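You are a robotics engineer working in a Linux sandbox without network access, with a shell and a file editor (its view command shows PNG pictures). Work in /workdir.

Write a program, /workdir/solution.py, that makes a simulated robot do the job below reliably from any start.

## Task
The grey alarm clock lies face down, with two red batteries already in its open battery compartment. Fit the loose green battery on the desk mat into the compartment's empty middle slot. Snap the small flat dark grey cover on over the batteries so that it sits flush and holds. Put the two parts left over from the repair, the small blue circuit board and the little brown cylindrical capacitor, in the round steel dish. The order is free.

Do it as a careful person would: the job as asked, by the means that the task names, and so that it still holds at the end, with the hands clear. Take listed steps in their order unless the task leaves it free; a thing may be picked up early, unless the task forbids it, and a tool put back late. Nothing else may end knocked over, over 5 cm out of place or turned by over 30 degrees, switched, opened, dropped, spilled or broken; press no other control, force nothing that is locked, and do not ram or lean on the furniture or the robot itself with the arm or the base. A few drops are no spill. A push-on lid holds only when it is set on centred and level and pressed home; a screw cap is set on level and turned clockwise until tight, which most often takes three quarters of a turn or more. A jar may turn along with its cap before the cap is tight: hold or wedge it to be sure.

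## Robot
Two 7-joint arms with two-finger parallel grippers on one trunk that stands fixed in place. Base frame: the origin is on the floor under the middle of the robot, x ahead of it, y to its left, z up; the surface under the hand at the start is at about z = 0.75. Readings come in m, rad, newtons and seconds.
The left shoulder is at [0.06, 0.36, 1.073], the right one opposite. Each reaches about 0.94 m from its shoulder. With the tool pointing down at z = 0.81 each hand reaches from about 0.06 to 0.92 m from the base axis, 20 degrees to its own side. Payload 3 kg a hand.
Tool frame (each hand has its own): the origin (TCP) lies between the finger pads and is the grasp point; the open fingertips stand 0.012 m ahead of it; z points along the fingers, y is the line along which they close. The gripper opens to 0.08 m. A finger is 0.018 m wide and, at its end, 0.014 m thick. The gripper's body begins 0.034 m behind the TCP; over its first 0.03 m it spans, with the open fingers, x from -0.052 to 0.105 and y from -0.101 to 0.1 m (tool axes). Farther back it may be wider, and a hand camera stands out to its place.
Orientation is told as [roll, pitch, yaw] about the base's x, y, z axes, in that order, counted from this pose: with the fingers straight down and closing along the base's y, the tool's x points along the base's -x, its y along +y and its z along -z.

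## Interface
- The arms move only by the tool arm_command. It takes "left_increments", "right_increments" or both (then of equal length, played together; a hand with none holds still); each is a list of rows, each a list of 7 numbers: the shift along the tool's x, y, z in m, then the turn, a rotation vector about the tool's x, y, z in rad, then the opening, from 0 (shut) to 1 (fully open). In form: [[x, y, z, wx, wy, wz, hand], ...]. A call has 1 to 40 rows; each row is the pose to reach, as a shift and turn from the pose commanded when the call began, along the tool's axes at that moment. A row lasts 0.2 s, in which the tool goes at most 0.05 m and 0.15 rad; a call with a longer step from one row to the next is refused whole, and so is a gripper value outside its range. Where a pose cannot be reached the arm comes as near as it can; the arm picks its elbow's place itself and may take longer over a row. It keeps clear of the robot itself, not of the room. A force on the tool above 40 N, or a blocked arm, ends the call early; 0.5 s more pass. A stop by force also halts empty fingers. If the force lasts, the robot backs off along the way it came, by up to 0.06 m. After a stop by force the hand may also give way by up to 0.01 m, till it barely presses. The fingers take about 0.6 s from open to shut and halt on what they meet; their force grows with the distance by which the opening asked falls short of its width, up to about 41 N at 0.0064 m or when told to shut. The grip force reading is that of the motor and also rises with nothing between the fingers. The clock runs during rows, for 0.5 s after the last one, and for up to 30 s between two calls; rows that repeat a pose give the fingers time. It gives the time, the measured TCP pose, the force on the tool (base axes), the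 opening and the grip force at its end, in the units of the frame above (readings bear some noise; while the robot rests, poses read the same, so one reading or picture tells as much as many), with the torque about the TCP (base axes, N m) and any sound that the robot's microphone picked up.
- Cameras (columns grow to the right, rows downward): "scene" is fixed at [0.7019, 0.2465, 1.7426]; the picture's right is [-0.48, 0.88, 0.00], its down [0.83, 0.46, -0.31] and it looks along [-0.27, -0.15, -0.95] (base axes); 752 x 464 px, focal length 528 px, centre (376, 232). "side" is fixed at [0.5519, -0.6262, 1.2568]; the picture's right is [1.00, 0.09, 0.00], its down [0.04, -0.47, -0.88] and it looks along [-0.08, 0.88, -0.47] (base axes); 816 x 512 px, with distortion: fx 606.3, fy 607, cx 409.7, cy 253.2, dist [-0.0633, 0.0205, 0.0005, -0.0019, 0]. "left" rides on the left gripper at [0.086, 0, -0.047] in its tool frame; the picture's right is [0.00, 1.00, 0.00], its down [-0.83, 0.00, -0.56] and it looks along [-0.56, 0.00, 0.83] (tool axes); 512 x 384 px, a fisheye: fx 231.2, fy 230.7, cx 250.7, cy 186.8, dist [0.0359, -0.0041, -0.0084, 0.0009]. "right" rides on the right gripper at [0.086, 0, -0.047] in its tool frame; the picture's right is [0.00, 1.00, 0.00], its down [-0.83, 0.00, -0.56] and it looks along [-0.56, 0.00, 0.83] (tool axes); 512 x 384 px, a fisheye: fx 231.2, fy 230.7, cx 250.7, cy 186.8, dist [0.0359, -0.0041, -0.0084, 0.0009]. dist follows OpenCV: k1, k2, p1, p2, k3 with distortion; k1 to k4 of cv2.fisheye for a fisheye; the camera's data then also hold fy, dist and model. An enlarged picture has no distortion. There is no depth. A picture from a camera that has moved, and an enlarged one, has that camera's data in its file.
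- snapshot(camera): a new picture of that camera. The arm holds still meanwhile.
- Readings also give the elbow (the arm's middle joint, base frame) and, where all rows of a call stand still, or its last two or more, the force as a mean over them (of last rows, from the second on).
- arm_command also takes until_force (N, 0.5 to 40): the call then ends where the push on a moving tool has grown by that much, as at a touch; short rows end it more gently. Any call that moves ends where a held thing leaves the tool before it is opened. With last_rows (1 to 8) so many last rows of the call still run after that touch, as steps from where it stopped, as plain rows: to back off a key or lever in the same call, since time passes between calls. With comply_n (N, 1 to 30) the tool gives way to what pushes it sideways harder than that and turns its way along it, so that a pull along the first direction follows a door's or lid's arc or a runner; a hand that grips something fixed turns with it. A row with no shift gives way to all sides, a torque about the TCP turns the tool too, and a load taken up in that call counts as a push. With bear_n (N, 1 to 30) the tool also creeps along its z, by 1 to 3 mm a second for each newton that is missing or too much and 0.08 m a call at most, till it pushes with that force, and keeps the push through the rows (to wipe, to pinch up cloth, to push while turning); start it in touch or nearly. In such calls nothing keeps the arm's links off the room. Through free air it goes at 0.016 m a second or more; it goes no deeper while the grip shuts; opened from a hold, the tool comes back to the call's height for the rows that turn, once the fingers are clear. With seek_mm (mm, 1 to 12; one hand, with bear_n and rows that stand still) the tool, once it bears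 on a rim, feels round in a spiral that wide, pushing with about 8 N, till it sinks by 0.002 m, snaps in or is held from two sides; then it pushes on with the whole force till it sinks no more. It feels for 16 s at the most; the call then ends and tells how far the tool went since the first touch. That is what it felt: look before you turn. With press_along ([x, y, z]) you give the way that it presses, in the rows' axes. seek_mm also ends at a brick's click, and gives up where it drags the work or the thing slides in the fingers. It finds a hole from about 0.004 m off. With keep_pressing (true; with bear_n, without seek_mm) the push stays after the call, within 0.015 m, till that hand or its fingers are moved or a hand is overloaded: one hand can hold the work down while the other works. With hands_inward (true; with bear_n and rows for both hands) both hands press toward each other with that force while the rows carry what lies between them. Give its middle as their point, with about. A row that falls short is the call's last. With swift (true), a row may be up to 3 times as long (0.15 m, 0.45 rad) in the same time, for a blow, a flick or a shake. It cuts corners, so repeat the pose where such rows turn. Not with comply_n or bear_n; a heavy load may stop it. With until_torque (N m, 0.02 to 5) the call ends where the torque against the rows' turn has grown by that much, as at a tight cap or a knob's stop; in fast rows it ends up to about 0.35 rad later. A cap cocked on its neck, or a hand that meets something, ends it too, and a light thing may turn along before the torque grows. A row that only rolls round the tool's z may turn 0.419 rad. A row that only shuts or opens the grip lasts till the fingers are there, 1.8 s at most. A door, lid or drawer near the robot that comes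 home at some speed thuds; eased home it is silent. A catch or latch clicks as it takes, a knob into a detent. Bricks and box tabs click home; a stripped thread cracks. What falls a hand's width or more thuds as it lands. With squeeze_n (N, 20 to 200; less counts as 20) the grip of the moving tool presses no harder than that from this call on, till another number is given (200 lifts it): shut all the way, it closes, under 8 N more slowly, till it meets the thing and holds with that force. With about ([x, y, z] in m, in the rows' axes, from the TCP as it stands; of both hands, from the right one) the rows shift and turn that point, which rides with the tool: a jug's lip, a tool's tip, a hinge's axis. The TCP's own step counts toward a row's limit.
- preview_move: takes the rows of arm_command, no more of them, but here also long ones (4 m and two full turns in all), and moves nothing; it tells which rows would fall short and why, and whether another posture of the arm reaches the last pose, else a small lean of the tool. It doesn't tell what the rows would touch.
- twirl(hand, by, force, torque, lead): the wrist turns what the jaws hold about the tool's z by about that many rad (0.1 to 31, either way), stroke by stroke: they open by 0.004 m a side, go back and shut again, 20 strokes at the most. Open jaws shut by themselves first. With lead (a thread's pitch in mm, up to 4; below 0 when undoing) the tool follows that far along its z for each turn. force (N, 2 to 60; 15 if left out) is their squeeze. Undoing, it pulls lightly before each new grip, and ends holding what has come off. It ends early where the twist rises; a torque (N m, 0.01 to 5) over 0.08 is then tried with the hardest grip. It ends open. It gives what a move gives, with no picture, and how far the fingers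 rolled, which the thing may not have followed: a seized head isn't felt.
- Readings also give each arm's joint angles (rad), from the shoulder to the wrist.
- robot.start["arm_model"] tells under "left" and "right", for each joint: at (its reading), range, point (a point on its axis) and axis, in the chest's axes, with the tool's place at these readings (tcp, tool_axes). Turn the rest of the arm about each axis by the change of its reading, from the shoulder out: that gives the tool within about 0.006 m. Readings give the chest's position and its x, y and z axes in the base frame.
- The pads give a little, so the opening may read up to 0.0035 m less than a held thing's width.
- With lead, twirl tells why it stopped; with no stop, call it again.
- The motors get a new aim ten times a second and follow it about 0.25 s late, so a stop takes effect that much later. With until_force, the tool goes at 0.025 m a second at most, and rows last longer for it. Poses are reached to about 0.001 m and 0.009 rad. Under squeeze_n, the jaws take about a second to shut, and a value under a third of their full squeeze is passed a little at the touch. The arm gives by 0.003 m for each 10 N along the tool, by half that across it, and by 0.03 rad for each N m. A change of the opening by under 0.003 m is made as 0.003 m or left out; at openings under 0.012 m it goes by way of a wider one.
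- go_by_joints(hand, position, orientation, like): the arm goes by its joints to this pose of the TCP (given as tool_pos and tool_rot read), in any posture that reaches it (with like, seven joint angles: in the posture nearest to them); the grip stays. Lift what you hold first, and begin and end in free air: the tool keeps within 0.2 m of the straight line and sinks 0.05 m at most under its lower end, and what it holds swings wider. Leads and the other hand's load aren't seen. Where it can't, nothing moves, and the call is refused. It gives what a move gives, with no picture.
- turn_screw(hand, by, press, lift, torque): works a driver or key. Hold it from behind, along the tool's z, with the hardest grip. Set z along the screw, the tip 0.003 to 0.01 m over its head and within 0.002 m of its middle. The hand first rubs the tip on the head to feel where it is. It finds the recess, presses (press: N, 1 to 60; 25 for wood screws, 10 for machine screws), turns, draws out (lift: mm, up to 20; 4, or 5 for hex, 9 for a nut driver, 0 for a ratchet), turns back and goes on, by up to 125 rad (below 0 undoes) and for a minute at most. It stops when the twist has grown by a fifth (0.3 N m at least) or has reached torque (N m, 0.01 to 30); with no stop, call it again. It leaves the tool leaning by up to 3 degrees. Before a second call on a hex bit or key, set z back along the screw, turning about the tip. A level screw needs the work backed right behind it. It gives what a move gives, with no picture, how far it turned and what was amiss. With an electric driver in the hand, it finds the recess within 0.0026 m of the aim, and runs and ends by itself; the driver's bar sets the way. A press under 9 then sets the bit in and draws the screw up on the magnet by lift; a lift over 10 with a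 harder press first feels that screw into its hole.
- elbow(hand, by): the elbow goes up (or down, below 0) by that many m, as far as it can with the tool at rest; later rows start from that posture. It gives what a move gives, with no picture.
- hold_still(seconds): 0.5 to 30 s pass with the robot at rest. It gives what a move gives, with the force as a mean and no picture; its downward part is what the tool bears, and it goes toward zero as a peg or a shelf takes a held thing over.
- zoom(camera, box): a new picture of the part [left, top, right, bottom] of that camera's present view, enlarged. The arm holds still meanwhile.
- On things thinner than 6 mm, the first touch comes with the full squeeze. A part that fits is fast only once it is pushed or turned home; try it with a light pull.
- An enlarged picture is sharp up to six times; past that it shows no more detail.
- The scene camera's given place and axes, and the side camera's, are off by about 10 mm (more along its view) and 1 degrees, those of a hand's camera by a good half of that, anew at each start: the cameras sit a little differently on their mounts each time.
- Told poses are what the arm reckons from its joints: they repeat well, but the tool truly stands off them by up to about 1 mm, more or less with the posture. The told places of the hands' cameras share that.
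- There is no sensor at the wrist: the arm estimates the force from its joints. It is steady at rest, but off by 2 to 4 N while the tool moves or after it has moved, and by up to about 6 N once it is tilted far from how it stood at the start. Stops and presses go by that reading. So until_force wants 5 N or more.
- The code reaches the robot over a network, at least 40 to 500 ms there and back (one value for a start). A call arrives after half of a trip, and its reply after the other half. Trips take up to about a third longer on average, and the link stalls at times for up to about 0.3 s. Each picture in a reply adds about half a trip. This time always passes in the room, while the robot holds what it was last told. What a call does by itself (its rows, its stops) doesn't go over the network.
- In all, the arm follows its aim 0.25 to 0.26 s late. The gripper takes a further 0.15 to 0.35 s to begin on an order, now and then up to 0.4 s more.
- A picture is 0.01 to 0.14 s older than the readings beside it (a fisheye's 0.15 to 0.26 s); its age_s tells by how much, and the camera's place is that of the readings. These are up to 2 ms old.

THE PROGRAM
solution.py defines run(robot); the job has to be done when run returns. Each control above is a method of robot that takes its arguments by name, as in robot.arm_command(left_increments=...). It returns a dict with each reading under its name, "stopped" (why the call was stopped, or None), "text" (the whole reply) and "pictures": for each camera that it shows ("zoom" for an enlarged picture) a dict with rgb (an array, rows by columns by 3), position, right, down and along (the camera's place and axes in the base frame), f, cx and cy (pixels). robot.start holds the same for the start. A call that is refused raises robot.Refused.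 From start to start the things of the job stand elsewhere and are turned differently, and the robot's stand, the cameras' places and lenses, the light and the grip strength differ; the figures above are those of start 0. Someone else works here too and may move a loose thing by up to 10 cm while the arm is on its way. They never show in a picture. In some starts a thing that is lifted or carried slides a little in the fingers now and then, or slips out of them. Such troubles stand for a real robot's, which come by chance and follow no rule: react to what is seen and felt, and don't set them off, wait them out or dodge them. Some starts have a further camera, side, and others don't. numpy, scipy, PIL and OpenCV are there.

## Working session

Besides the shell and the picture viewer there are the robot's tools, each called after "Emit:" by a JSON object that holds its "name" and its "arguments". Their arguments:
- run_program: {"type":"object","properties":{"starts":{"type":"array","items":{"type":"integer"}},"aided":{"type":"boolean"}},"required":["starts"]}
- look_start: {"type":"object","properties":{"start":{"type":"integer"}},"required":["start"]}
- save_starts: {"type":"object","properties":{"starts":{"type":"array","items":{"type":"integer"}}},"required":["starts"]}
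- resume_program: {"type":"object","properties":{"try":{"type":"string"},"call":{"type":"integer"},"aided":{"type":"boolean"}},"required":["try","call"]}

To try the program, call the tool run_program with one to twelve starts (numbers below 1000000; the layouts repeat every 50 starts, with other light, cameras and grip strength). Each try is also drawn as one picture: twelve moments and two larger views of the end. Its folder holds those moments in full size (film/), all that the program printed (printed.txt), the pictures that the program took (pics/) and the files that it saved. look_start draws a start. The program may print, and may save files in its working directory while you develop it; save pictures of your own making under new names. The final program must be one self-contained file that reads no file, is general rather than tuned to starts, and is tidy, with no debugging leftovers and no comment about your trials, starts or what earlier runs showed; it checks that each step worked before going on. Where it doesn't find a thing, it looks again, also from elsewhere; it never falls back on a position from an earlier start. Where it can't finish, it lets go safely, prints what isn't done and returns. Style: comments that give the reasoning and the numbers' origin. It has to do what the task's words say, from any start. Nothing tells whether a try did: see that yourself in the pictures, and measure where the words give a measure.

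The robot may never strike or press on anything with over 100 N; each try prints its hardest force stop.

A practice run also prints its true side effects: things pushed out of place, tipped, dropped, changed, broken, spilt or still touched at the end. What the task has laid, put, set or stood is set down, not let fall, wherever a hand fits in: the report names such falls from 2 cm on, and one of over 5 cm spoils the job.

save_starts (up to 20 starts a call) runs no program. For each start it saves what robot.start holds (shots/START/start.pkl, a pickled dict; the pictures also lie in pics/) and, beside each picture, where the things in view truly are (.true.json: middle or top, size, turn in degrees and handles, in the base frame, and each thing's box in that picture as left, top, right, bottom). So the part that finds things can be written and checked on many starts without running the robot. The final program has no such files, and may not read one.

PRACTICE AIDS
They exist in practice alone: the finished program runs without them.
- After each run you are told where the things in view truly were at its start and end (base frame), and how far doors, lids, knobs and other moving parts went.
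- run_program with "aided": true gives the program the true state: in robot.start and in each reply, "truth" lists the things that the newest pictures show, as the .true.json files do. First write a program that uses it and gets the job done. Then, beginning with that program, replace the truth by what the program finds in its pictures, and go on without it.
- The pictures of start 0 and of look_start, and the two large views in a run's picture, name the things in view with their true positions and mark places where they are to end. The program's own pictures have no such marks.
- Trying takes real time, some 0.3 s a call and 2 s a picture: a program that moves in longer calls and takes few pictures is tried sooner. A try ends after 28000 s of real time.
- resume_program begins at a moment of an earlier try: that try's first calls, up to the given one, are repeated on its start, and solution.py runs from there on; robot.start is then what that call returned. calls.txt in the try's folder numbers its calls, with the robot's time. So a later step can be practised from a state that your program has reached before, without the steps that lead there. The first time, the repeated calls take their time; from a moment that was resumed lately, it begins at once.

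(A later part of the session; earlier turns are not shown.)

```bash
cd /workdir; cat > dev/summ.py <<'E'
import json,glob,pickle,os
for s in range(50):
    T={}
    for f in glob.glob(f'shots/{s}/pics/*.true.json'):
        for t in json.load(open(f))['things']:
            c=t.get('centre',t.get('top'))
            T[(t['name'],tuple(c))]=t
    d=pickle.load(open(f'shots/{s}/start.pkl','rb'))
    print(s,[ (k[1],t['yaw']) for k,t in T.items() if k[0]=='small battery'], [ (k[1],t['yaw']) for k,t in T.items() if 'slot' in k[0]], d['left_tool_pos'], d['right_tool_pos'])
E
python3 dev/summ.py; python3 -c "
import json
for t in json.load(open('shots/2/pics/000_left.true.json'))['things']: print(t)"
```

```text
0 [((0.48, 0.022, 0.758), 84.0)] [((0.603, 0.275, 0.779), -95.0)] [0.5681, 0.4077, 1.0733] [0.4801, -0.07, 1.0225]
1 [((0.416, -0.053, 0.758), 10.0)] [((0.553, 0.175, 0.779), -95.0)] [0.4456, 0.2602, 1.0929] [0.663, -0.2114, 1.0311]
2 [((0.606, -0.016, 0.758), -75.0), ((0.641, 0.227, 0.785), -92.0), ((0.664, 0.224, 0.785), -92.0)] [((0.653, 0.225, 0.779), -95.0)] [0.6186, 0.2878, 1.0294] [0.5223, -0.1546, 1.0328]
3 [((0.545, -0.042, 0.758), -85.0), ((0.641, 0.227, 0.785), -92.0), ((0.664, 0.225, 0.785), -92.0)] [((0.653, 0.225, 0.779), -95.0)] [0.5599, 0.2964, 1.1007] [0.5626, -0.1704, 1.0971]
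4 [((0.517, -0.23, 0.758), 81.0), ((0.591, 0.177, 0.785), -92.0), ((0.614, 0.174, 0.785), -92.0)] [((0.603, 0.175, 0.779), -95.0)] [0.489, 0.2613, 1.1118] [0.5927, -0.2962, 1.0948]
5 [((0.439, -0.155, 0.758), 112.0), ((0.591, 0.177, 0.785), -92.0), ((0.614, 0.174, 0.785), -92.0)] [((0.603, 0.175, 0.779), -95.0)] [0.5783, 0.2601, 1.0456] [0.5849, -0.2722, 1.0702]
6 [((0.474, -0.232, 0.758), 46.0), ((0.641, 0.177, 0.785), -92.0), ((0.664, 0.175, 0.785), -92.0)] [((0.653, 0.175, 0.779), -95.0)] [0.5786, 0.1956, 1.0086] [0.5491, -0.1807, 1.065]
7 [((0.422, -0.079, 0.758), 76.0), ((0.541, 0.277, 0.785), -92.0), ((0.564, 0.274, 0.785), -92.0)] [((0.553, 0.275, 0.779), -95.0)] [0.4415, 0.3981, 1.0692] [0.4066, -0.0559, 1.0474]
8 [((0.607, 0.034, 0.758), -58.0), ((0.641, 0.277, 0.785), -92.0), ((0.664, 0.275, 0.785), -92.0)] [((0.653, 0.275, 0.779), -95.0)] [0.4961, 0.3274, 1.085] [0.4073, -0.0476, 1.0868]
9 [((0.436, -0.028, 0.758), 52.0), ((0.541, 0.227, 0.785), -92.0), ((0.564, 0.224, 0.785), -92.0)] [((0.553, 0.225, 0.779), -95.0)] [0.472, 0.3258, 1.0298] [0.6756, -0.1094, 1.1107]
10 [((0.466, -0.005, 0.758), 7.0), ((0.591, 0.227, 0.785), -92.0), ((0.614, 0.224, 0.785), -92.0)] [((0.603, 0.225, 0.779), -95.0)] [0.4641, 0.2474, 1.0437] [0.6417, -0.1428, 1.1094]
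11 [((0.586, -0.024, 0.758), 82.0), ((0.591, 0.227, 0.785), -92.0), ((0.614, 0.224, 0.785), -92.0)] [((0.603, 0.225, 0.779), -95.0)] [0.5217, 0.2967, 1.0763] [0.6603, -0.2233, 1.0913]
12 [((0.369, -0.109, 0.758), 93.0)] [((0.553, 0.275, 0.779), -95.0)] [0.5518, 0.3931, 1.0958] [0.4808, -0.0638, 1.033]
13 [((0.455, -0.111, 0.758), -4.0), ((0.591, 0.277, 0.785), -92.0), ((0.614, 0.275, 0.785), -92.0)] [((0.603, 0.275, 0.779), -95.0)] [0.4975, 0.3431, 1.0286] [0.4087, -0.0463, 1.1082]
14 [((0.538, -0.106, 0.758), -56.0), ((0.591, 0.227, 0.785), -92.0), ((0.614, 0.224, 0.785), -92.0)] [((0.603, 0.225, 0.779), -95.0)] [0.4898, 0.2456, 1.0497] [0.5987, -0.1636, 1.0236]
15 [((0.407, -0.199, 0.758), 59.0), ((0.541, 0.227, 0.785), -92.0), ((0.564, 0.224, 0.785), -92.0)] [((0.553, 0.225, 0.779), -95.0)] [0.4775, 0.2507, 1.0792] [0.6205, -0.1384, 1.0527]
16 [((0.483, -0.009, 0.758), -22.0), ((0.591, 0.227, 0.785), -92.0), ((0.614, 0.224, 0.785), -92.0)] [((0.603, 0.225, 0.779), -95.0)] [0.4319, 0.3098, 1.0166] [0.5444, -0.1598, 1.0399]
17 [((0.44, -0.141, 0.758), -106.0)] [((0.553, 0.225, 0.779), -95.0)] [0.4892, 0.3344, 1.062] [0.5888, -0.1132, 1.0081]
18 [((0.577, -0.012, 0.758), 39.0), ((0.641, 0.227, 0.785), -92.0), ((0.664, 0.225, 0.785), -92.0)] [((0.653, 0.225, 0.779), -95.0)] [0.4765, 0.3327, 1.0241] [0.6381, -0.1215, 1.0774]
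19 [((0.531, -0.106, 0.758), 160.0), ((0.591, 0.227, 0.785), -92.0), ((0.614, 0.225, 0.785), -92.0)] [((0.603, 0.225, 0.779), -95.0)] [0.5019, 0.2588, 1.1004] [0.6158, -0.2035, 1.0446]
20 [((0.511, -0.238, 0.758), 12.0), ((0.591, 0.177, 0.785), -92.0), ((0.614, 0.175, 0.785), -92.0)] [((0.603, 0.175, 0.779), -95.0)] [0.564, 0.224, 1.0122] [0.517, -0.203, 1.0616]
21 [((0.517, -0.026, 0.758), 13.0), ((0.641, 0.277, 0.785), -92.0), ((0.664, 0.274, 0.785), -92.0)] [((0.653, 0.275, 0.779), -95.0)] [0.4826, 0.3996, 1.0253] [0.6039, -0.1671, 1.1097]
22 [((0.434, 0.022, 0.758), -127.0), ((0.591, 0.277, 0.785), -92.0), ((0.614, 0.274, 0.785), -92.0)] [((0.603, 0.275, 0.779), -95.0)] [0.4493, 0.3315, 1.0257] [0.571, -0.1269, 1.0796]
23 [((0.483, 0.006, 0.758), -90.0), ((0.641, 0.277, 0.785), -92.0), ((0.664, 0.274, 0.785), -92.0)] [((0.653, 0.275, 0.779), -95.0)] [0.4849, 0.4056, 1.0627] [0.6227, -0.15, 1.0733]
24 [((0.417, -0.067, 0.758), 59.0), ((0.591, 0.227, 0.785), -92.0), ((0.614, 0.224, 0.785), -92.0)] [((0.603, 0.225, 0.779), -95.0)] [0.5242, 0.2504, 1.0185] [0.5332, -0.171, 1.1134]
25 [((0.479, -0.171, 0.758), -84.0), ((0.591, 0.227, 0.785), -92.0), ((0.614, 0.224, 0.785), -92.0)] [((0.603, 0.225, 0.779), -95.0)] [0.5062, 0.2489, 1.0463] [0.6325, -0.2426, 1.077]
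26 [((0.448, -0.209, 0.758), 1.0), ((0.591, 0.227, 0.785), -92.0), ((0.614, 0.224, 0.785), -92.0)] [((0.603, 0.225, 0.779), -95.0)] [0.491, 0.2516, 1.0459] [0.5794, -0.1357, 1.0225]
27 [((0.422, -0.116, 0.758), 85.0), ((0.541, 0.227, 0.785), -92.0), ((0.564, 0.224, 0.785), -92.0)] [((0.553, 0.225, 0.779), -95.0)] [0.4799, 0.324, 1.0228] [0.5764, -0.1774, 1.0275]
28 [((0.522, -0.156, 0.758), 101.0), ((0.591, 0.277, 0.785), -92.0)] [((0.603, 0.275, 0.779), -95.0)] [0.4114, 0.3377, 1.0389] [0.6115, -0.1816, 1.0303]
29 [((0.478, -0.091, 0.758), 170.0), ((0.591, 0.227, 0.785), -92.0), ((0.614, 0.224, 0.785), -92.0)] [((0.603, 0.225, 0.779), -95.0)] [0.4809, 0.2918, 1.0363] [0.5022, -0.1886, 1.0141]
30 [((0.511, -0.053, 0.758), 26.0), ((0.591, 0.227, 0.785), -92.0), ((0.614, 0.224, 0.785), -92.0)] [((0.603, 0.225, 0.779), -95.0)] [0.5056, 0.3425, 1.0172] [0.5871, -0.1322, 1.047]
31 [((0.423, -0.204, 0.758), -172.0), ((0.591, 0.177, 0.785), -92.0), ((0.614, 0.174, 0.785), -92.0)] [((0.603, 0.175, 0.779), -95.0)] [0.541, 0.2833, 1.0921] [0.6327, -0.25, 1.0718]
32 [((0.443, -0.161, 0.758), -127.0), ((0.591, 0.227, 0.785), -92.0), ((0.614, 0.224, 0.785), -92.0)] [((0.603, 0.225, 0.779), -95.0)] [0.4737, 0.2715, 1.0265] [0.6499, -0.1647, 1.0739]
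33 [((0.536, -0.154, 0.758), 58.0), ((0.591, 0.277, 0.785), -92.0), ((0.614, 0.274, 0.785), -92.0)] [((0.603, 0.275, 0.779), -95.0)] [0.4703, 0.2875, 1.1159] [0.571, -0.1447, 1.0289]
34 [((0.581, -0.099, 0.758), -80.0), ((0.591, 0.177, 0.785), -92.0), ((0.614, 0.174, 0.785), -92.0)] [((0.603, 0.175, 0.779), -95.0)] [0.4582, 0.2786, 1.0386] [0.573, -0.2281, 1.0782]
35 [((0.496, -0.171, 0.758), -99.0), ((0.641, 0.177, 0.785), -92.0), ((0.664, 0.175, 0.785), -92.0)] [((0.653, 0.175, 0.779), -95.0)] [0.5965, 0.2157, 1.1027] [0.597, -0.2892, 1.0546]
36 [((0.48, -0.209, 0.758), 74.0), ((0.614, 0.175, 0.785), -92.0)] [((0.603, 0.175, 0.779), -95.0)] [0.6443, 0.2299, 1.0853] [0.488, -0.2069, 1.089]
37 [((0.512, -0.192, 0.758), -130.0), ((0.591, 0.227, 0.785), -92.0), ((0.614, 0.225, 0.785), -92.0)] [((0.603, 0.225, 0.779), -95.0)] [0.531, 0.3348, 1.0571] [0.6103, -0.1523, 1.0235]
38 [((0.48, -0.039, 0.758), 155.0), ((0.641, 0.277, 0.785), -92.0), ((0.664, 0.275, 0.785), -92.0)] [((0.653, 0.275, 0.779), -95.0)] [0.5619, 0.3028, 1.0836] [0.4814, -0.0613, 1.0206]
39 [((0.507, -0.152, 0.758), -125.0), ((0.641, 0.227, 0.785), -92.0), ((0.664, 0.224, 0.785), -92.0)] [((0.653, 0.225, 0.779), -95.0)] [0.6065, 0.2541, 1.0377] [0.4791, -0.2048, 1.0839]
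40 [((0.588, -0.02, 0.758), 99.0), ((0.641, 0.277, 0.785), -92.0), ((0.664, 0.274, 0.785), -92.0)] [((0.653, 0.275, 0.779), -95.0)] [0.5807, 0.3195, 1.0784] [0.6163, -0.1148, 1.0638]
41 [((0.368, -0.131, 0.758), 55.0), ((0.541, 0.277, 0.785), -92.0), ((0.564, 0.275, 0.785), -92.0)] [((0.553, 0.275, 0.779), -95.0)] [0.5515, 0.3274, 1.064] [0.408, -0.0452, 1.0897]
42 [((0.452, -0.055, 0.758), -174.0)] [((0.603, 0.175, 0.779), -95.0)] [0.6212, 0.3199, 1.0611] [0.4783, -0.2398, 1.0405]
43 [((0.448, -0.071, 0.758), 37.0), ((0.591, 0.227, 0.785), -92.0), ((0.614, 0.224, 0.785), -92.0)] [((0.603, 0.225, 0.779), -95.0)] [0.4693, 0.2275, 1.1007] [0.6561, -0.2016, 1.0825]
44 [((0.455, -0.092, 0.758), 97.0), ((0.591, 0.227, 0.785), -92.0), ((0.614, 0.224, 0.785), -92.0)] [((0.603, 0.225, 0.779), -95.0)] [0.5096, 0.2826, 1.089] [0.5358, -0.1392, 1.044]
45 [((0.498, -0.059, 0.758), -155.0), ((0.591, 0.227, 0.785), -92.0), ((0.614, 0.224, 0.785), -92.0)] [((0.603, 0.225, 0.779), -95.0)] [0.5235, 0.2431, 1.1085] [0.6386, -0.2453, 1.1031]
46 [((0.394, -0.153, 0.758), -171.0), ((0.541, 0.227, 0.785), -92.0), ((0.564, 0.224, 0.785), -92.0)] [((0.553, 0.225, 0.779), -95.0)] [0.5274, 0.2858, 1.0157] [0.6005, -0.1957, 1.0616]
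47 [((0.577, -0.07, 0.758), -75.0)] [((0.653, 0.225, 0.779), -95.0)] [0.5801, 0.3625, 1.1003] [0.6459, -0.1231, 1.0162]
48 [((0.39, -0.155, 0.758), 43.0), ((0.541, 0.177, 0.785), -92.0), ((0.564, 0.174, 0.785), -92.0)] [((0.553, 0.175, 0.779), -95.0)] [0.557, 0.2473, 1.0667] [0.6561, -0.187, 1.0377]
49 [((0.518, -0.059, 0.758), -95.0), ((0.591, 0.277, 0.785), -92.0), ((0.614, 0.274, 0.785), -92.0)] [((0.603, 0.275, 0.779), -95.0)] [0.5065, 0.3711, 1.0834] [0.48, -0.0697, 1.045]
{'name': 'small battery', 'centre': [0.606, -0.016, 0.758], 'size': [0.044, 0.01, 0.01], 'yaw': -75.0, 'tilt': 0, 'foot_top_z': [0.753, 0.763], 'box': [58, 105, 78, 122]}
{'name': 'centre clock battery slot', 'top': [0.653, 0.225, 0.779], 'size': [0.047, 0.012], 'yaw': -95.0}
{'name': 'alarm clock', 'centre': [0.655, 0.246, 0.772], 'size': [0.15, 0.07, 0.039], 'yaw': -95.0, 'tilt': 0, 'foot_top_z': [0.753, 0.792], 'box': [160, 101, 277, 164]}
{'name': 'salvaged circuit board', 'centre': [0.591, -0.19, 0.757], 'size': [0.042, 0.032, 0.008], 'yaw': -101.0, 'tilt': 0, 'foot_top_z': [0.753, 0.761], 'box': [3, 107, 23, 132]}
{'name': 'steel parts dish', 'centre': [0.73, -0.1, 0.774], 'size': [0.15, 0.146, 0.042], 'yaw': -90.0, 'tilt': 0, 'foot_top_z': [0.753, 0.795], 'box': [24, 146, 83, 218]}
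{'name': 'capacitor', 'centre': [0.621, -0.091, 0.759], 'size': [0.043, 0.012, 0.012], 'yaw': 53.0, 'tilt': 0, 'foot_top_z': [0.753, 0.765], 'box': [34, 117, 54, 139]}
{'name': 'small battery', 'centre': [0.641, 0.227, 0.785], 'size': [0.044, 0.01, 0.01], 'yaw': -92.0, 'tilt': 0, 'foot_top_z': [0.78, 0.79], 'box': [186, 124, 220, 133]}
{'name': 'test lead plug', 'centre': [0.536, 0.29, 0.787], 'size': [0.021, 0.009, 0.015], 'yaw': -5.0, 'tilt': 0, 'foot_top_z': [0.78, 0.795], 'box': [246, 35, 254, 54]}
{'name': 'test lead plug', 'centre': [0.535, 0.276, 0.787], 'size': [0.021, 0.009, 0.015], 'yaw': -5.0, 'tilt': 0, 'foot_top_z': [0.78, 0.795], 'box': [234, 34, 243, 53]}
{'name': 'ribbon cable', 'centre': [0.617, 0.246, 0.777], 'corners': [[0.627, 0.237, 0.788], [0.628, 0.254, 0.788], [0.612, 0.254, 0.765], [0.613, 0.237, 0.766]], 'top_z': 0.788, 'own_corners': [[0.614, 0.254, 0.762], [0.614, 0.237, 0.762], [0.627, 0.237, 0.788], [0.628, 0.254, 0.788]], 'lies_open': 0.53, 'box': [209, 102, 224, 119]}
{'name': 'small battery', 'centre': [0.664, 0.224, 0.785], 'size': [0.044, 0.01, 0.01], 'yaw': -92.0, 'tilt': 1, 'foot_top_z': [0.78, 0.79], 'box': [187, 138, 220, 149]}
{'name': 'range dial', 'centre': [0.531, 0.325, 0.783], 'handles': [[0.531, 0.325, 0.786]], 'moves': 'turns', 'axis': [0.0, 0.0, -1.0], 'pivot': [0.531, 0.325, 0.779], 'now': 135.0, 'shut_open': [0.0, 270.0], 'box': [266, 27, 296, 55]}
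{'name': 'second alt key', 'centre': [0.715, 0.254, 0.782], 'moves': 'slides', 'axis': [0.0, 0.0, -1.0], 'now': -0.0, 'shut_open': [0.0, 0.004], 'box': [219, 167, 234, 179]}
{'name': 'space key', 'centre': [0.717, 0.325, 0.782], 'moves': 'slides', 'axis': [0.0, 0.0, -1.0], 'now': -0.0, 'shut_open': [0.0, 0.004], 'box': [234, 168, 313, 182]}
{'name': 'ribbon end tab', 'centre': [0.612, 0.245, 0.762], 'size': [0.017, 0.001, 0.003], 'yaw': -90.0, 'tilt': 0, 'foot_top_z': [0.761, 0.764]}
{'name': 'fn key', 'centre': [0.714, 0.23, 0.782], 'moves': 'slides', 'axis': [0.0, 0.0, -1.0], 'now': -0.0, 'shut_open': [0.0, 0.004], 'box': [203, 167, 218, 179]}
```

```bash
cd /workdir; python3 -c "
from PIL import Image
ims=[Image.open(f'shots/0/pics/000_{c}.png') for c in ['scene','side','left','right']]
W=Image.new('RGB',(1568+0,512+768))
W.paste(ims[0],(0,0));W.paste(ims[1],(752,0));W.paste(ims[2].resize((1024,768),Image.LANCZOS),(0,512));W.paste(ims[3],(1024,512))
W.save('tmp/a.png')"
```

```text
(no output)
```

View /workdir/tmp/a.png

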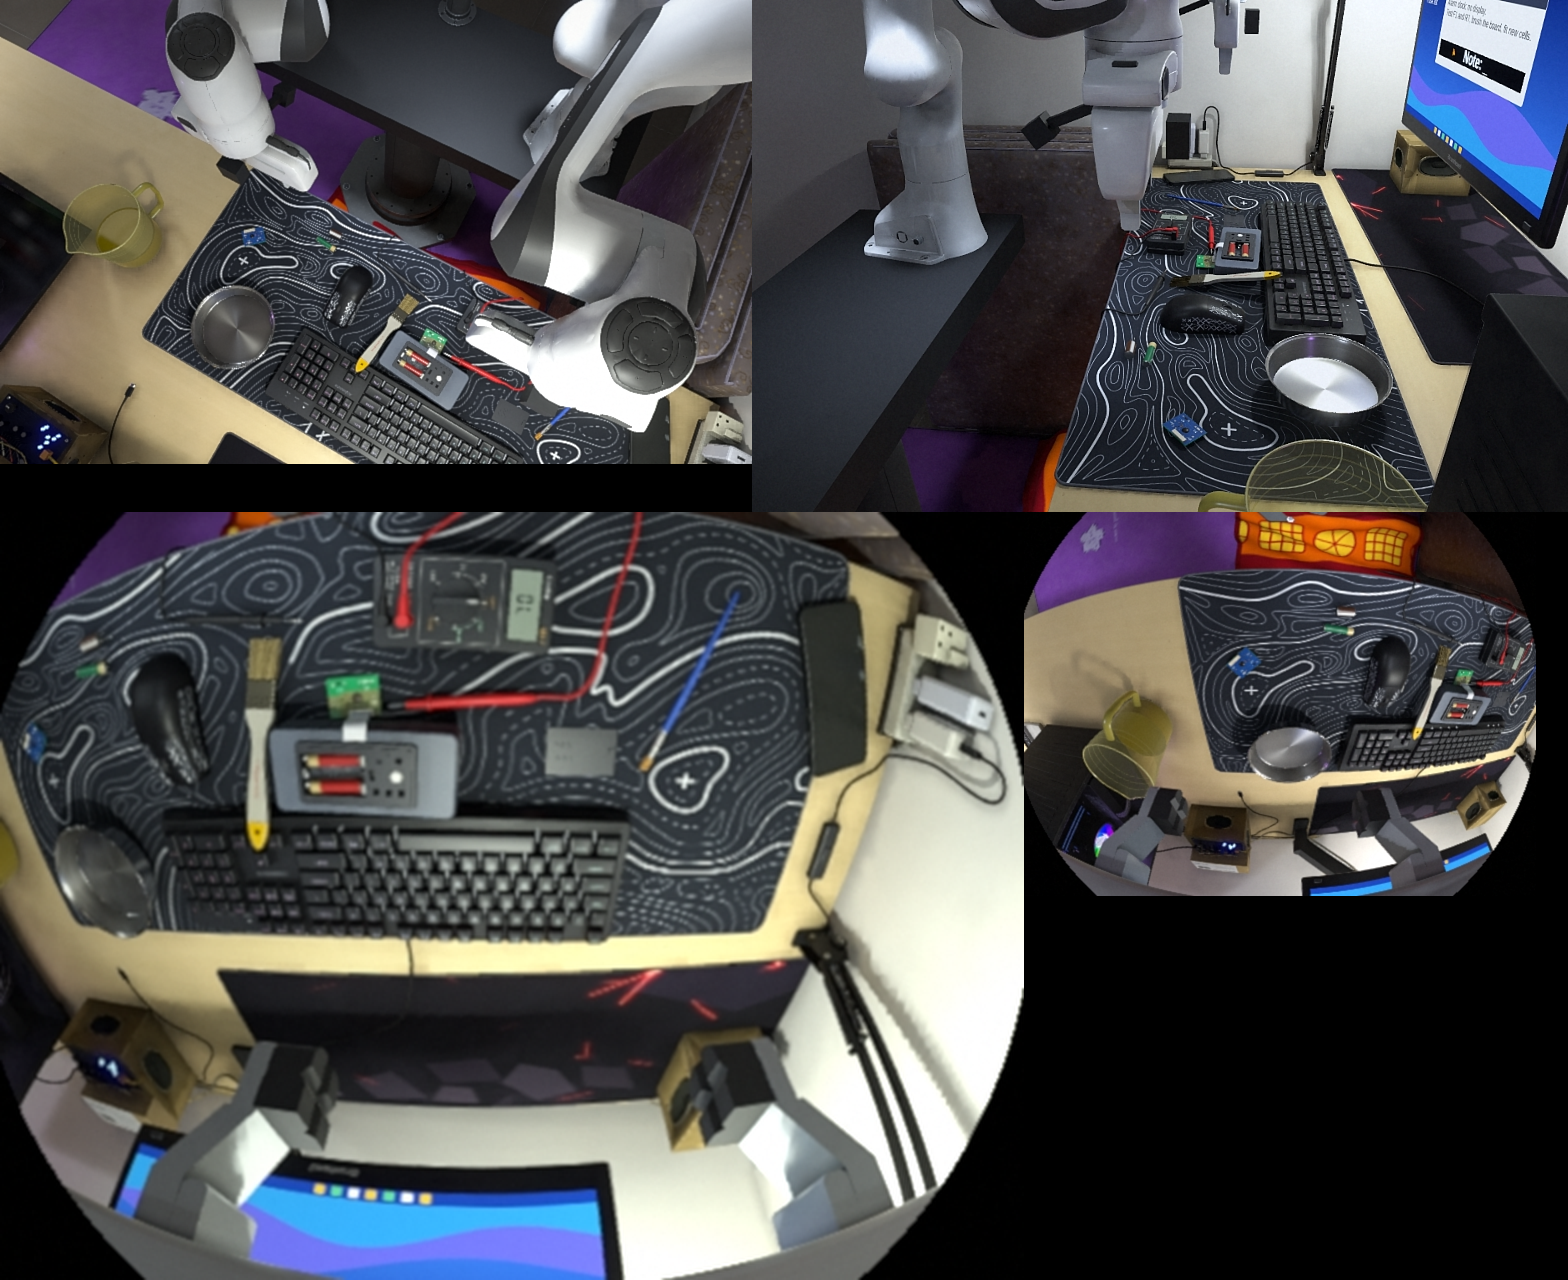

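```bash
cd /workdir; python3 -c "
from PIL import Image, ImageDraw
for k in range(2):
    W=Image.new('RGB',(512*4,384*4))
    for i in range(16):
        s=k*16+i
        im=Image.open(f'shots/{s}/pics/000_left.png').convert('RGB'); ImageDraw.Draw(im).text((5,5),str(s),fill='yellow')
        W.paste(im,((i%4)*512,(i//4)*384))
    W.save(f'tmp/l{k}.png')
W=Image.new('RGB',(752*3,464*3))
for i in range(9):
    s=1+i
    im=Image.open(f'shots/{s}/pics/000_scene.png').convert('RGB'); ImageDraw.Draw(im).text((5,5),str(s),fill='yellow')
    W.paste(im,((i%3)*752,(i//3)*464))
W.save('tmp/s0.png')
"
```

```text
(no output)
```

View /workdir/tmp/l0.png

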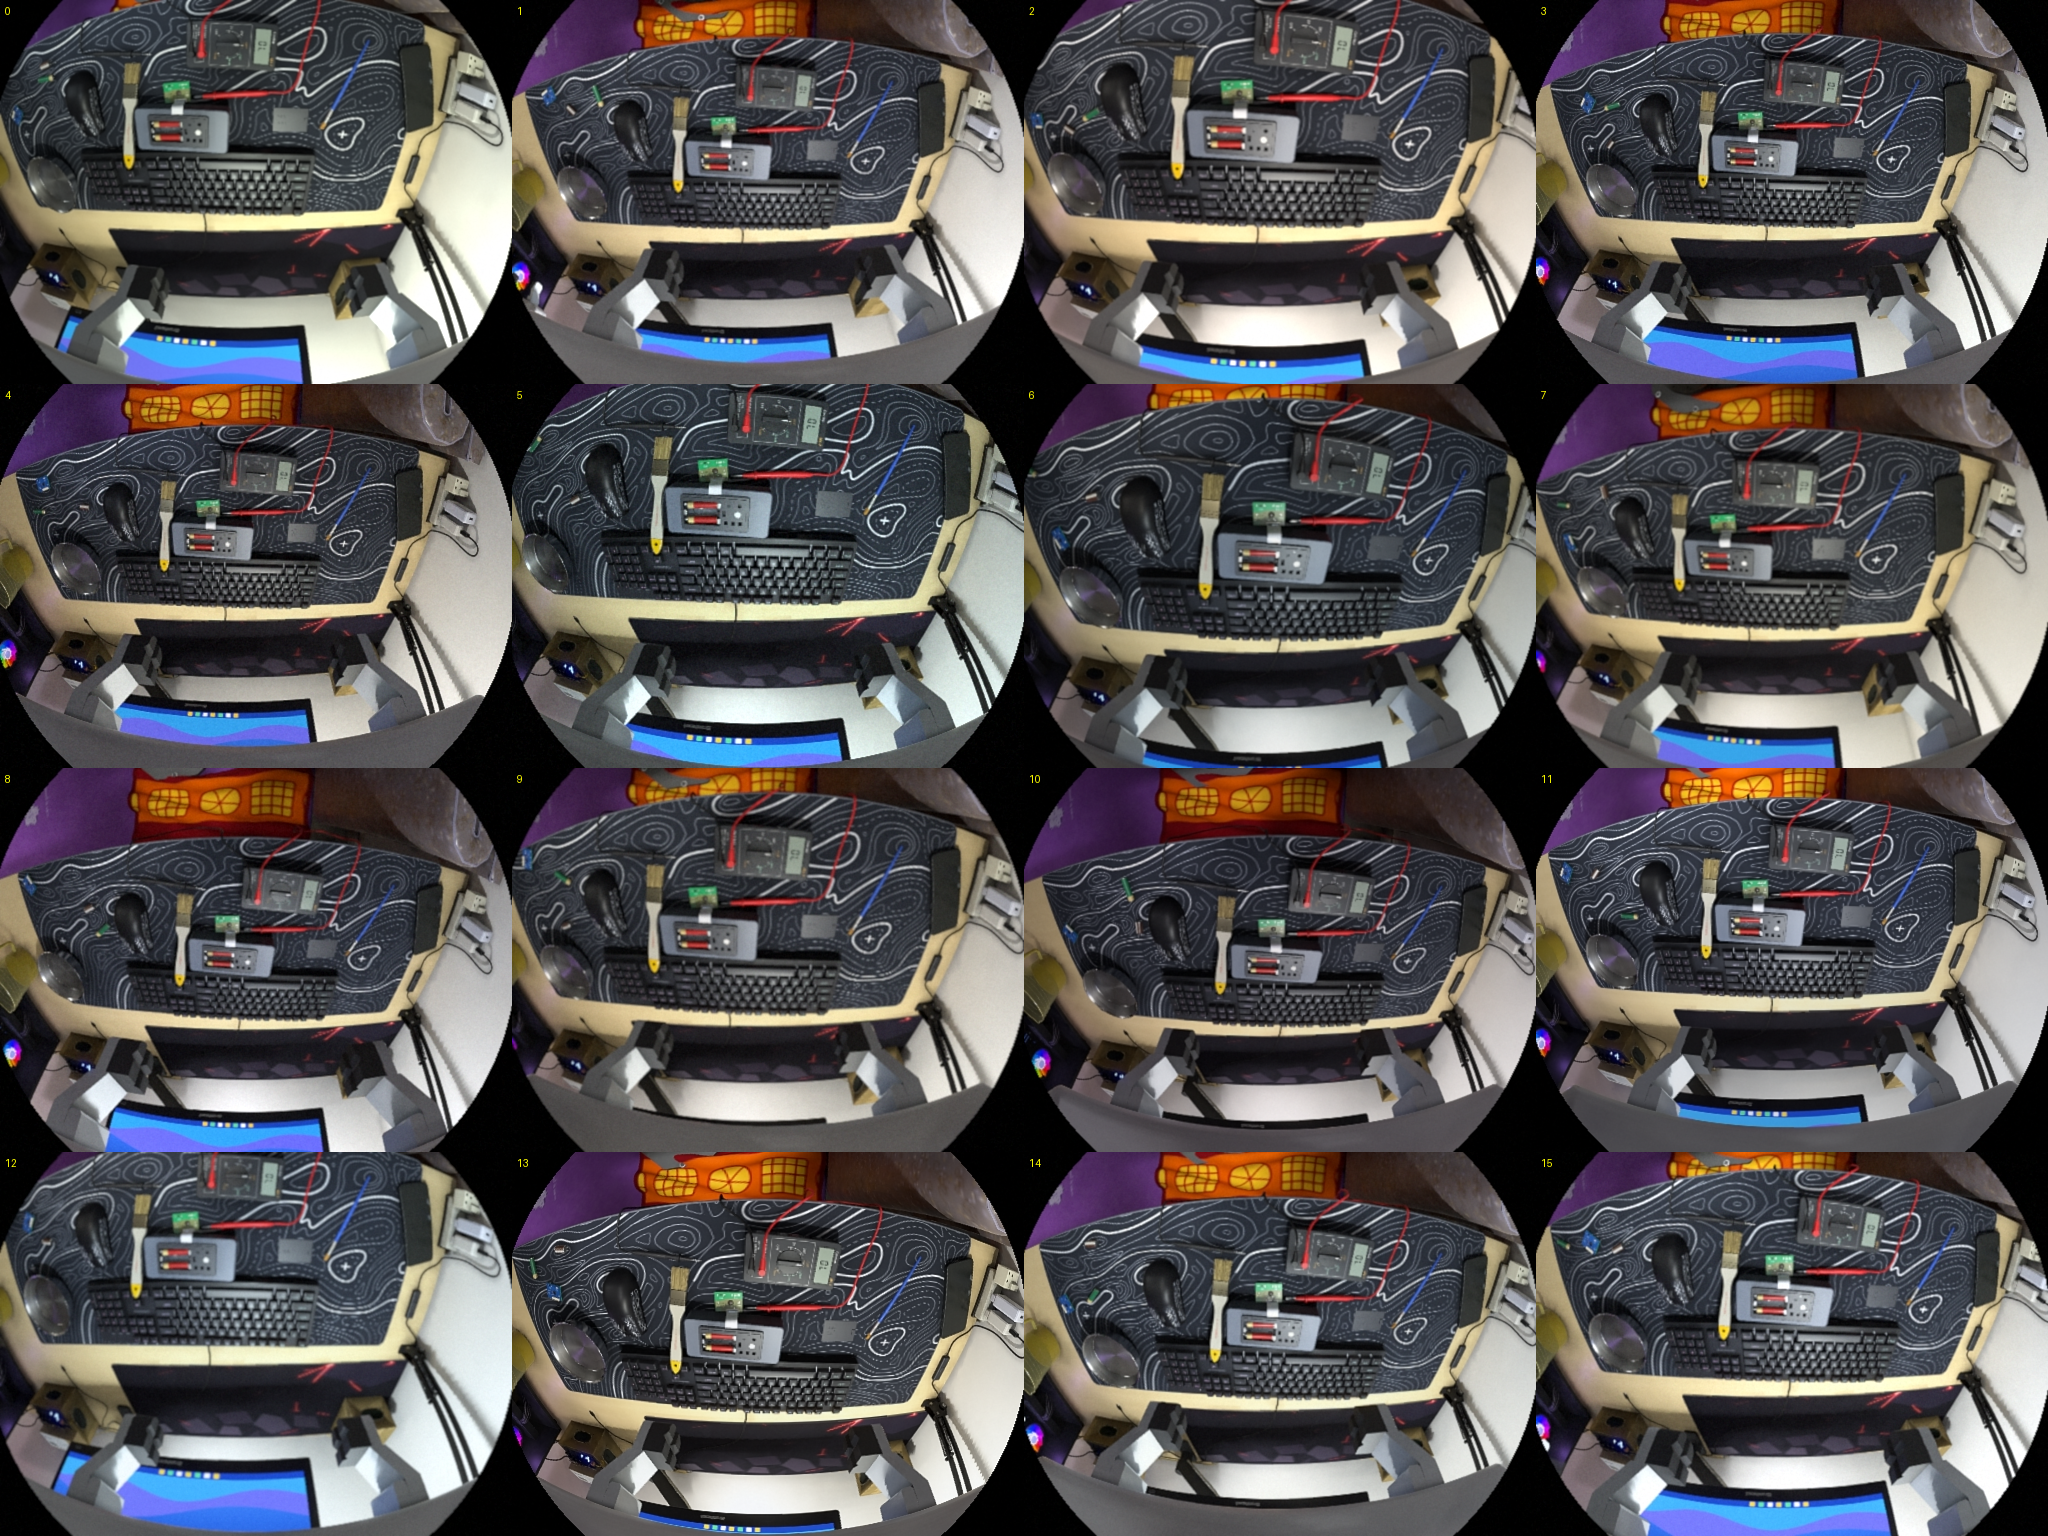

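View /workdir/tmp/s0.png

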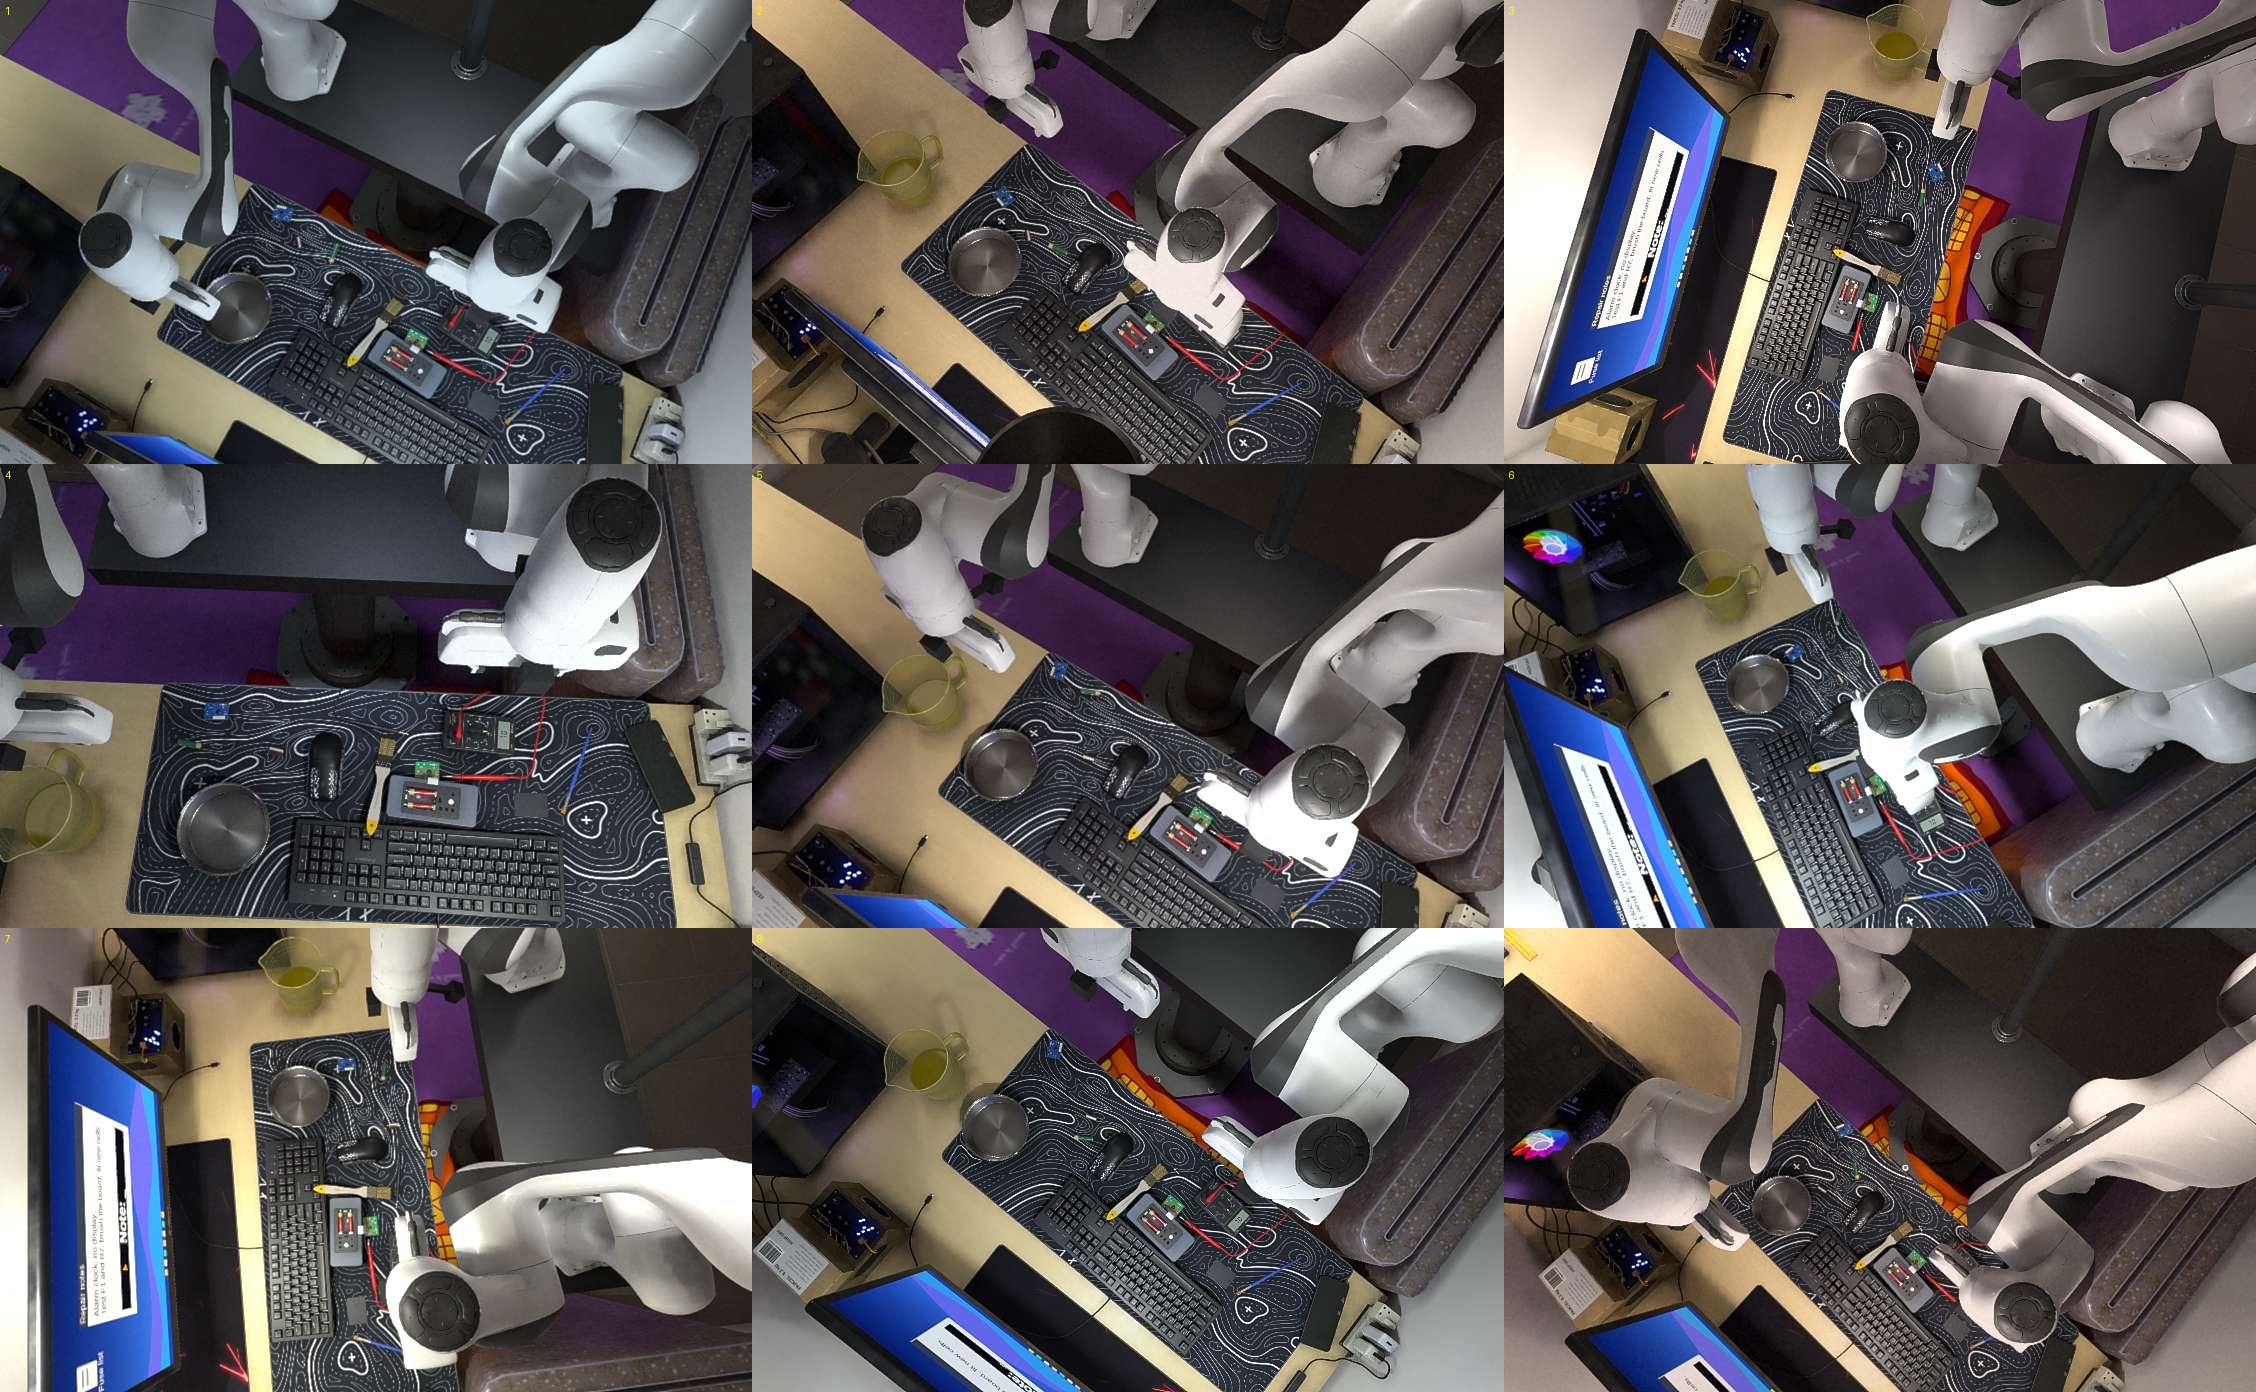

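```bash
cd /workdir; cat > dev/base.py <<'E'
import numpy as np, cv2, pickle
from scipy.spatial.transform import Rotation as Rot
R0=np.diag([-1.,1.,-1.])
def rot_of(rpy): return Rot.from_euler('xyz',rpy).as_matrix()@R0
def down(yaw=0,pitch=0,roll=0): return rot_of([roll,pitch,yaw])
class Arm:
    def __init__(s,robot,name):
        s.r=robot; s.n=name; s.last=robot.start
        s.p=np.array(robot.start[name+'_tool_pos']); s.R=rot_of(robot.start[name+'_tool_rot']); s.g=min(1.0,robot.start[name+'_width']/0.08)
    def meas(s): return np.array(s.last[s.n+'_tool_pos']), rot_of(s.last[s.n+'_tool_rot'])
    def sync(s): s.p,s.R=s.meas()
    def force(s): return np.array(s.last[s.n+'_ft_force'])
    def go(s,p=None,R=None,g=None,step=0.04,astep=0.14,hold=0,**kw):
        p=s.p if p is None else np.array(p,float); R=s.R if R is None else R
        if g is not None: s.g=g
        d=s.R.T@(p-s.p); w=Rot.from_matrix(s.R.T@R).as_rotvec()
        n=max(1,int(np.ceil(np.linalg.norm(d)/step)),int(np.ceil(np.linalg.norm(w)/astep)))
        assert n+hold<=40,n
        rows=[[*(d*min(k,n)/n),*(w*min(k,n)/n),s.g] for k in range(1,n+1+hold)]
        s.last=s.r.arm_command(**{s.n+'_increments':[[float(v) for v in r] for r in rows]},**kw)
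        if s.last['stopped']: s.sync()
        else: s.p,s.R=p,R
        return s.last
    def rep(s,tag=''):
        L=s.last;n=s.n
        print(tag,'t',L['t'],'pos',L[n+'_tool_pos'],'rot',L[n+'_tool_rot'],'F',L[n+'_ft_force'],'T',L[n+'_ft_torque'],'w',L[n+'_width'],'gf',L[n+'_gripper_force'],'stop',L['stopped'],{k:v for k,v in L.items() if 'sound' in k})
def project(c,P):
    P=np.atleast_2d(P)-np.array(c['position'])
    x,y,z=P@c['right'],P@c['down'],P@c['along']
    a,b=x/z,y/z; m=c.get('model'); fy=c.get('fy',c['f'])
    if m=='fisheye':
        r=np.hypot(x,y); th=np.arctan2(r,z); k=c['dist']; t2=th*th
        td=th*(1+t2*(k[0]+t2*(k[1]+t2*(k[2]+t2*k[3])))); r=np.maximum(r,1e-9); a,b=x/r*td,y/r*td
    elif m=='radial':
        k1,k2,p1,p2,k3=c['dist']; r2=a*a+b*b; q=1+r2*(k1+r2*(k2+r2*k3))
        a,b=a*q+2*p1*a*b+p2*(r2+2*a*a), b*q+p1*(r2+2*b*b)+2*p2*a*b
    return np.stack([c['cx']+c['f']*a,c['cy']+fy*b],1)
def truth(robot,name):
    return [t for t in robot.start['truth'] if t['name']==name]
def zoom_at(robot,cam,pic,P,half):
    u,v=project(pic,P)[0]
    box=[int(u-half),int(v-half*.75),int(u+half),int(v+half*.75)]
    r=robot.zoom(camera=cam,box=box); z=r['pictures']['zoom']
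    print('zoom',box,{k:(v if k!='rgb' else v.shape) for k,v in z.items()})
    return z
E
cat > dev/e1.py <<'E'
def run(robot):
    print(type(robot.start['truth']), str(robot.start['truth'])[:600])
    L=Arm(robot,'left'); Rr=Arm(robot,'right')
    slot=np.array(truth(robot,'centre clock battery slot')[0]['top'])
    r=L.go(slot+[0.0,0,0.075],down(0)); L.rep(); print(r['text']); print(r.keys(), r['pictures'].keys())
    pic=robot.snapshot(camera='left')['pictures']['left']
    zoom_at(robot,'left',pic,slot,80)
    # camera straight above
    L.go(slot+[0.04,0,0.08],down(0,pitch=0.45)); L.rep()
    pic=robot.snapshot(camera='left')['pictures']['left']
    zoom_at(robot,'left',pic,slot,80)
    cov=slot+[-0.005,0.19,-0.024]
    L.go(cov+[0,0,0.10],down(0)); L.go(cov+[0,0,0.06],down(0)); L.rep()
    pic=robot.snapshot(camera='left')['pictures']['left']
    zoom_at(robot,'left',pic,cov,110)
    for n in ['small battery','capacitor','salvaged circuit board']:
        t=[t for t in truth(robot,n) if t['centre'][2]<0.77][0]; c=np.array(t['centre'])
        Rr.go(c+[0,0,0.075],down(0)); Rr.rep()
        pic=robot.snapshot(camera='right')['pictures']['right']
        zoom_at(robot,'right',pic,c,60)
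E
cat dev/base.py dev/e1.py > solution.py
```

```text
(no output)
```

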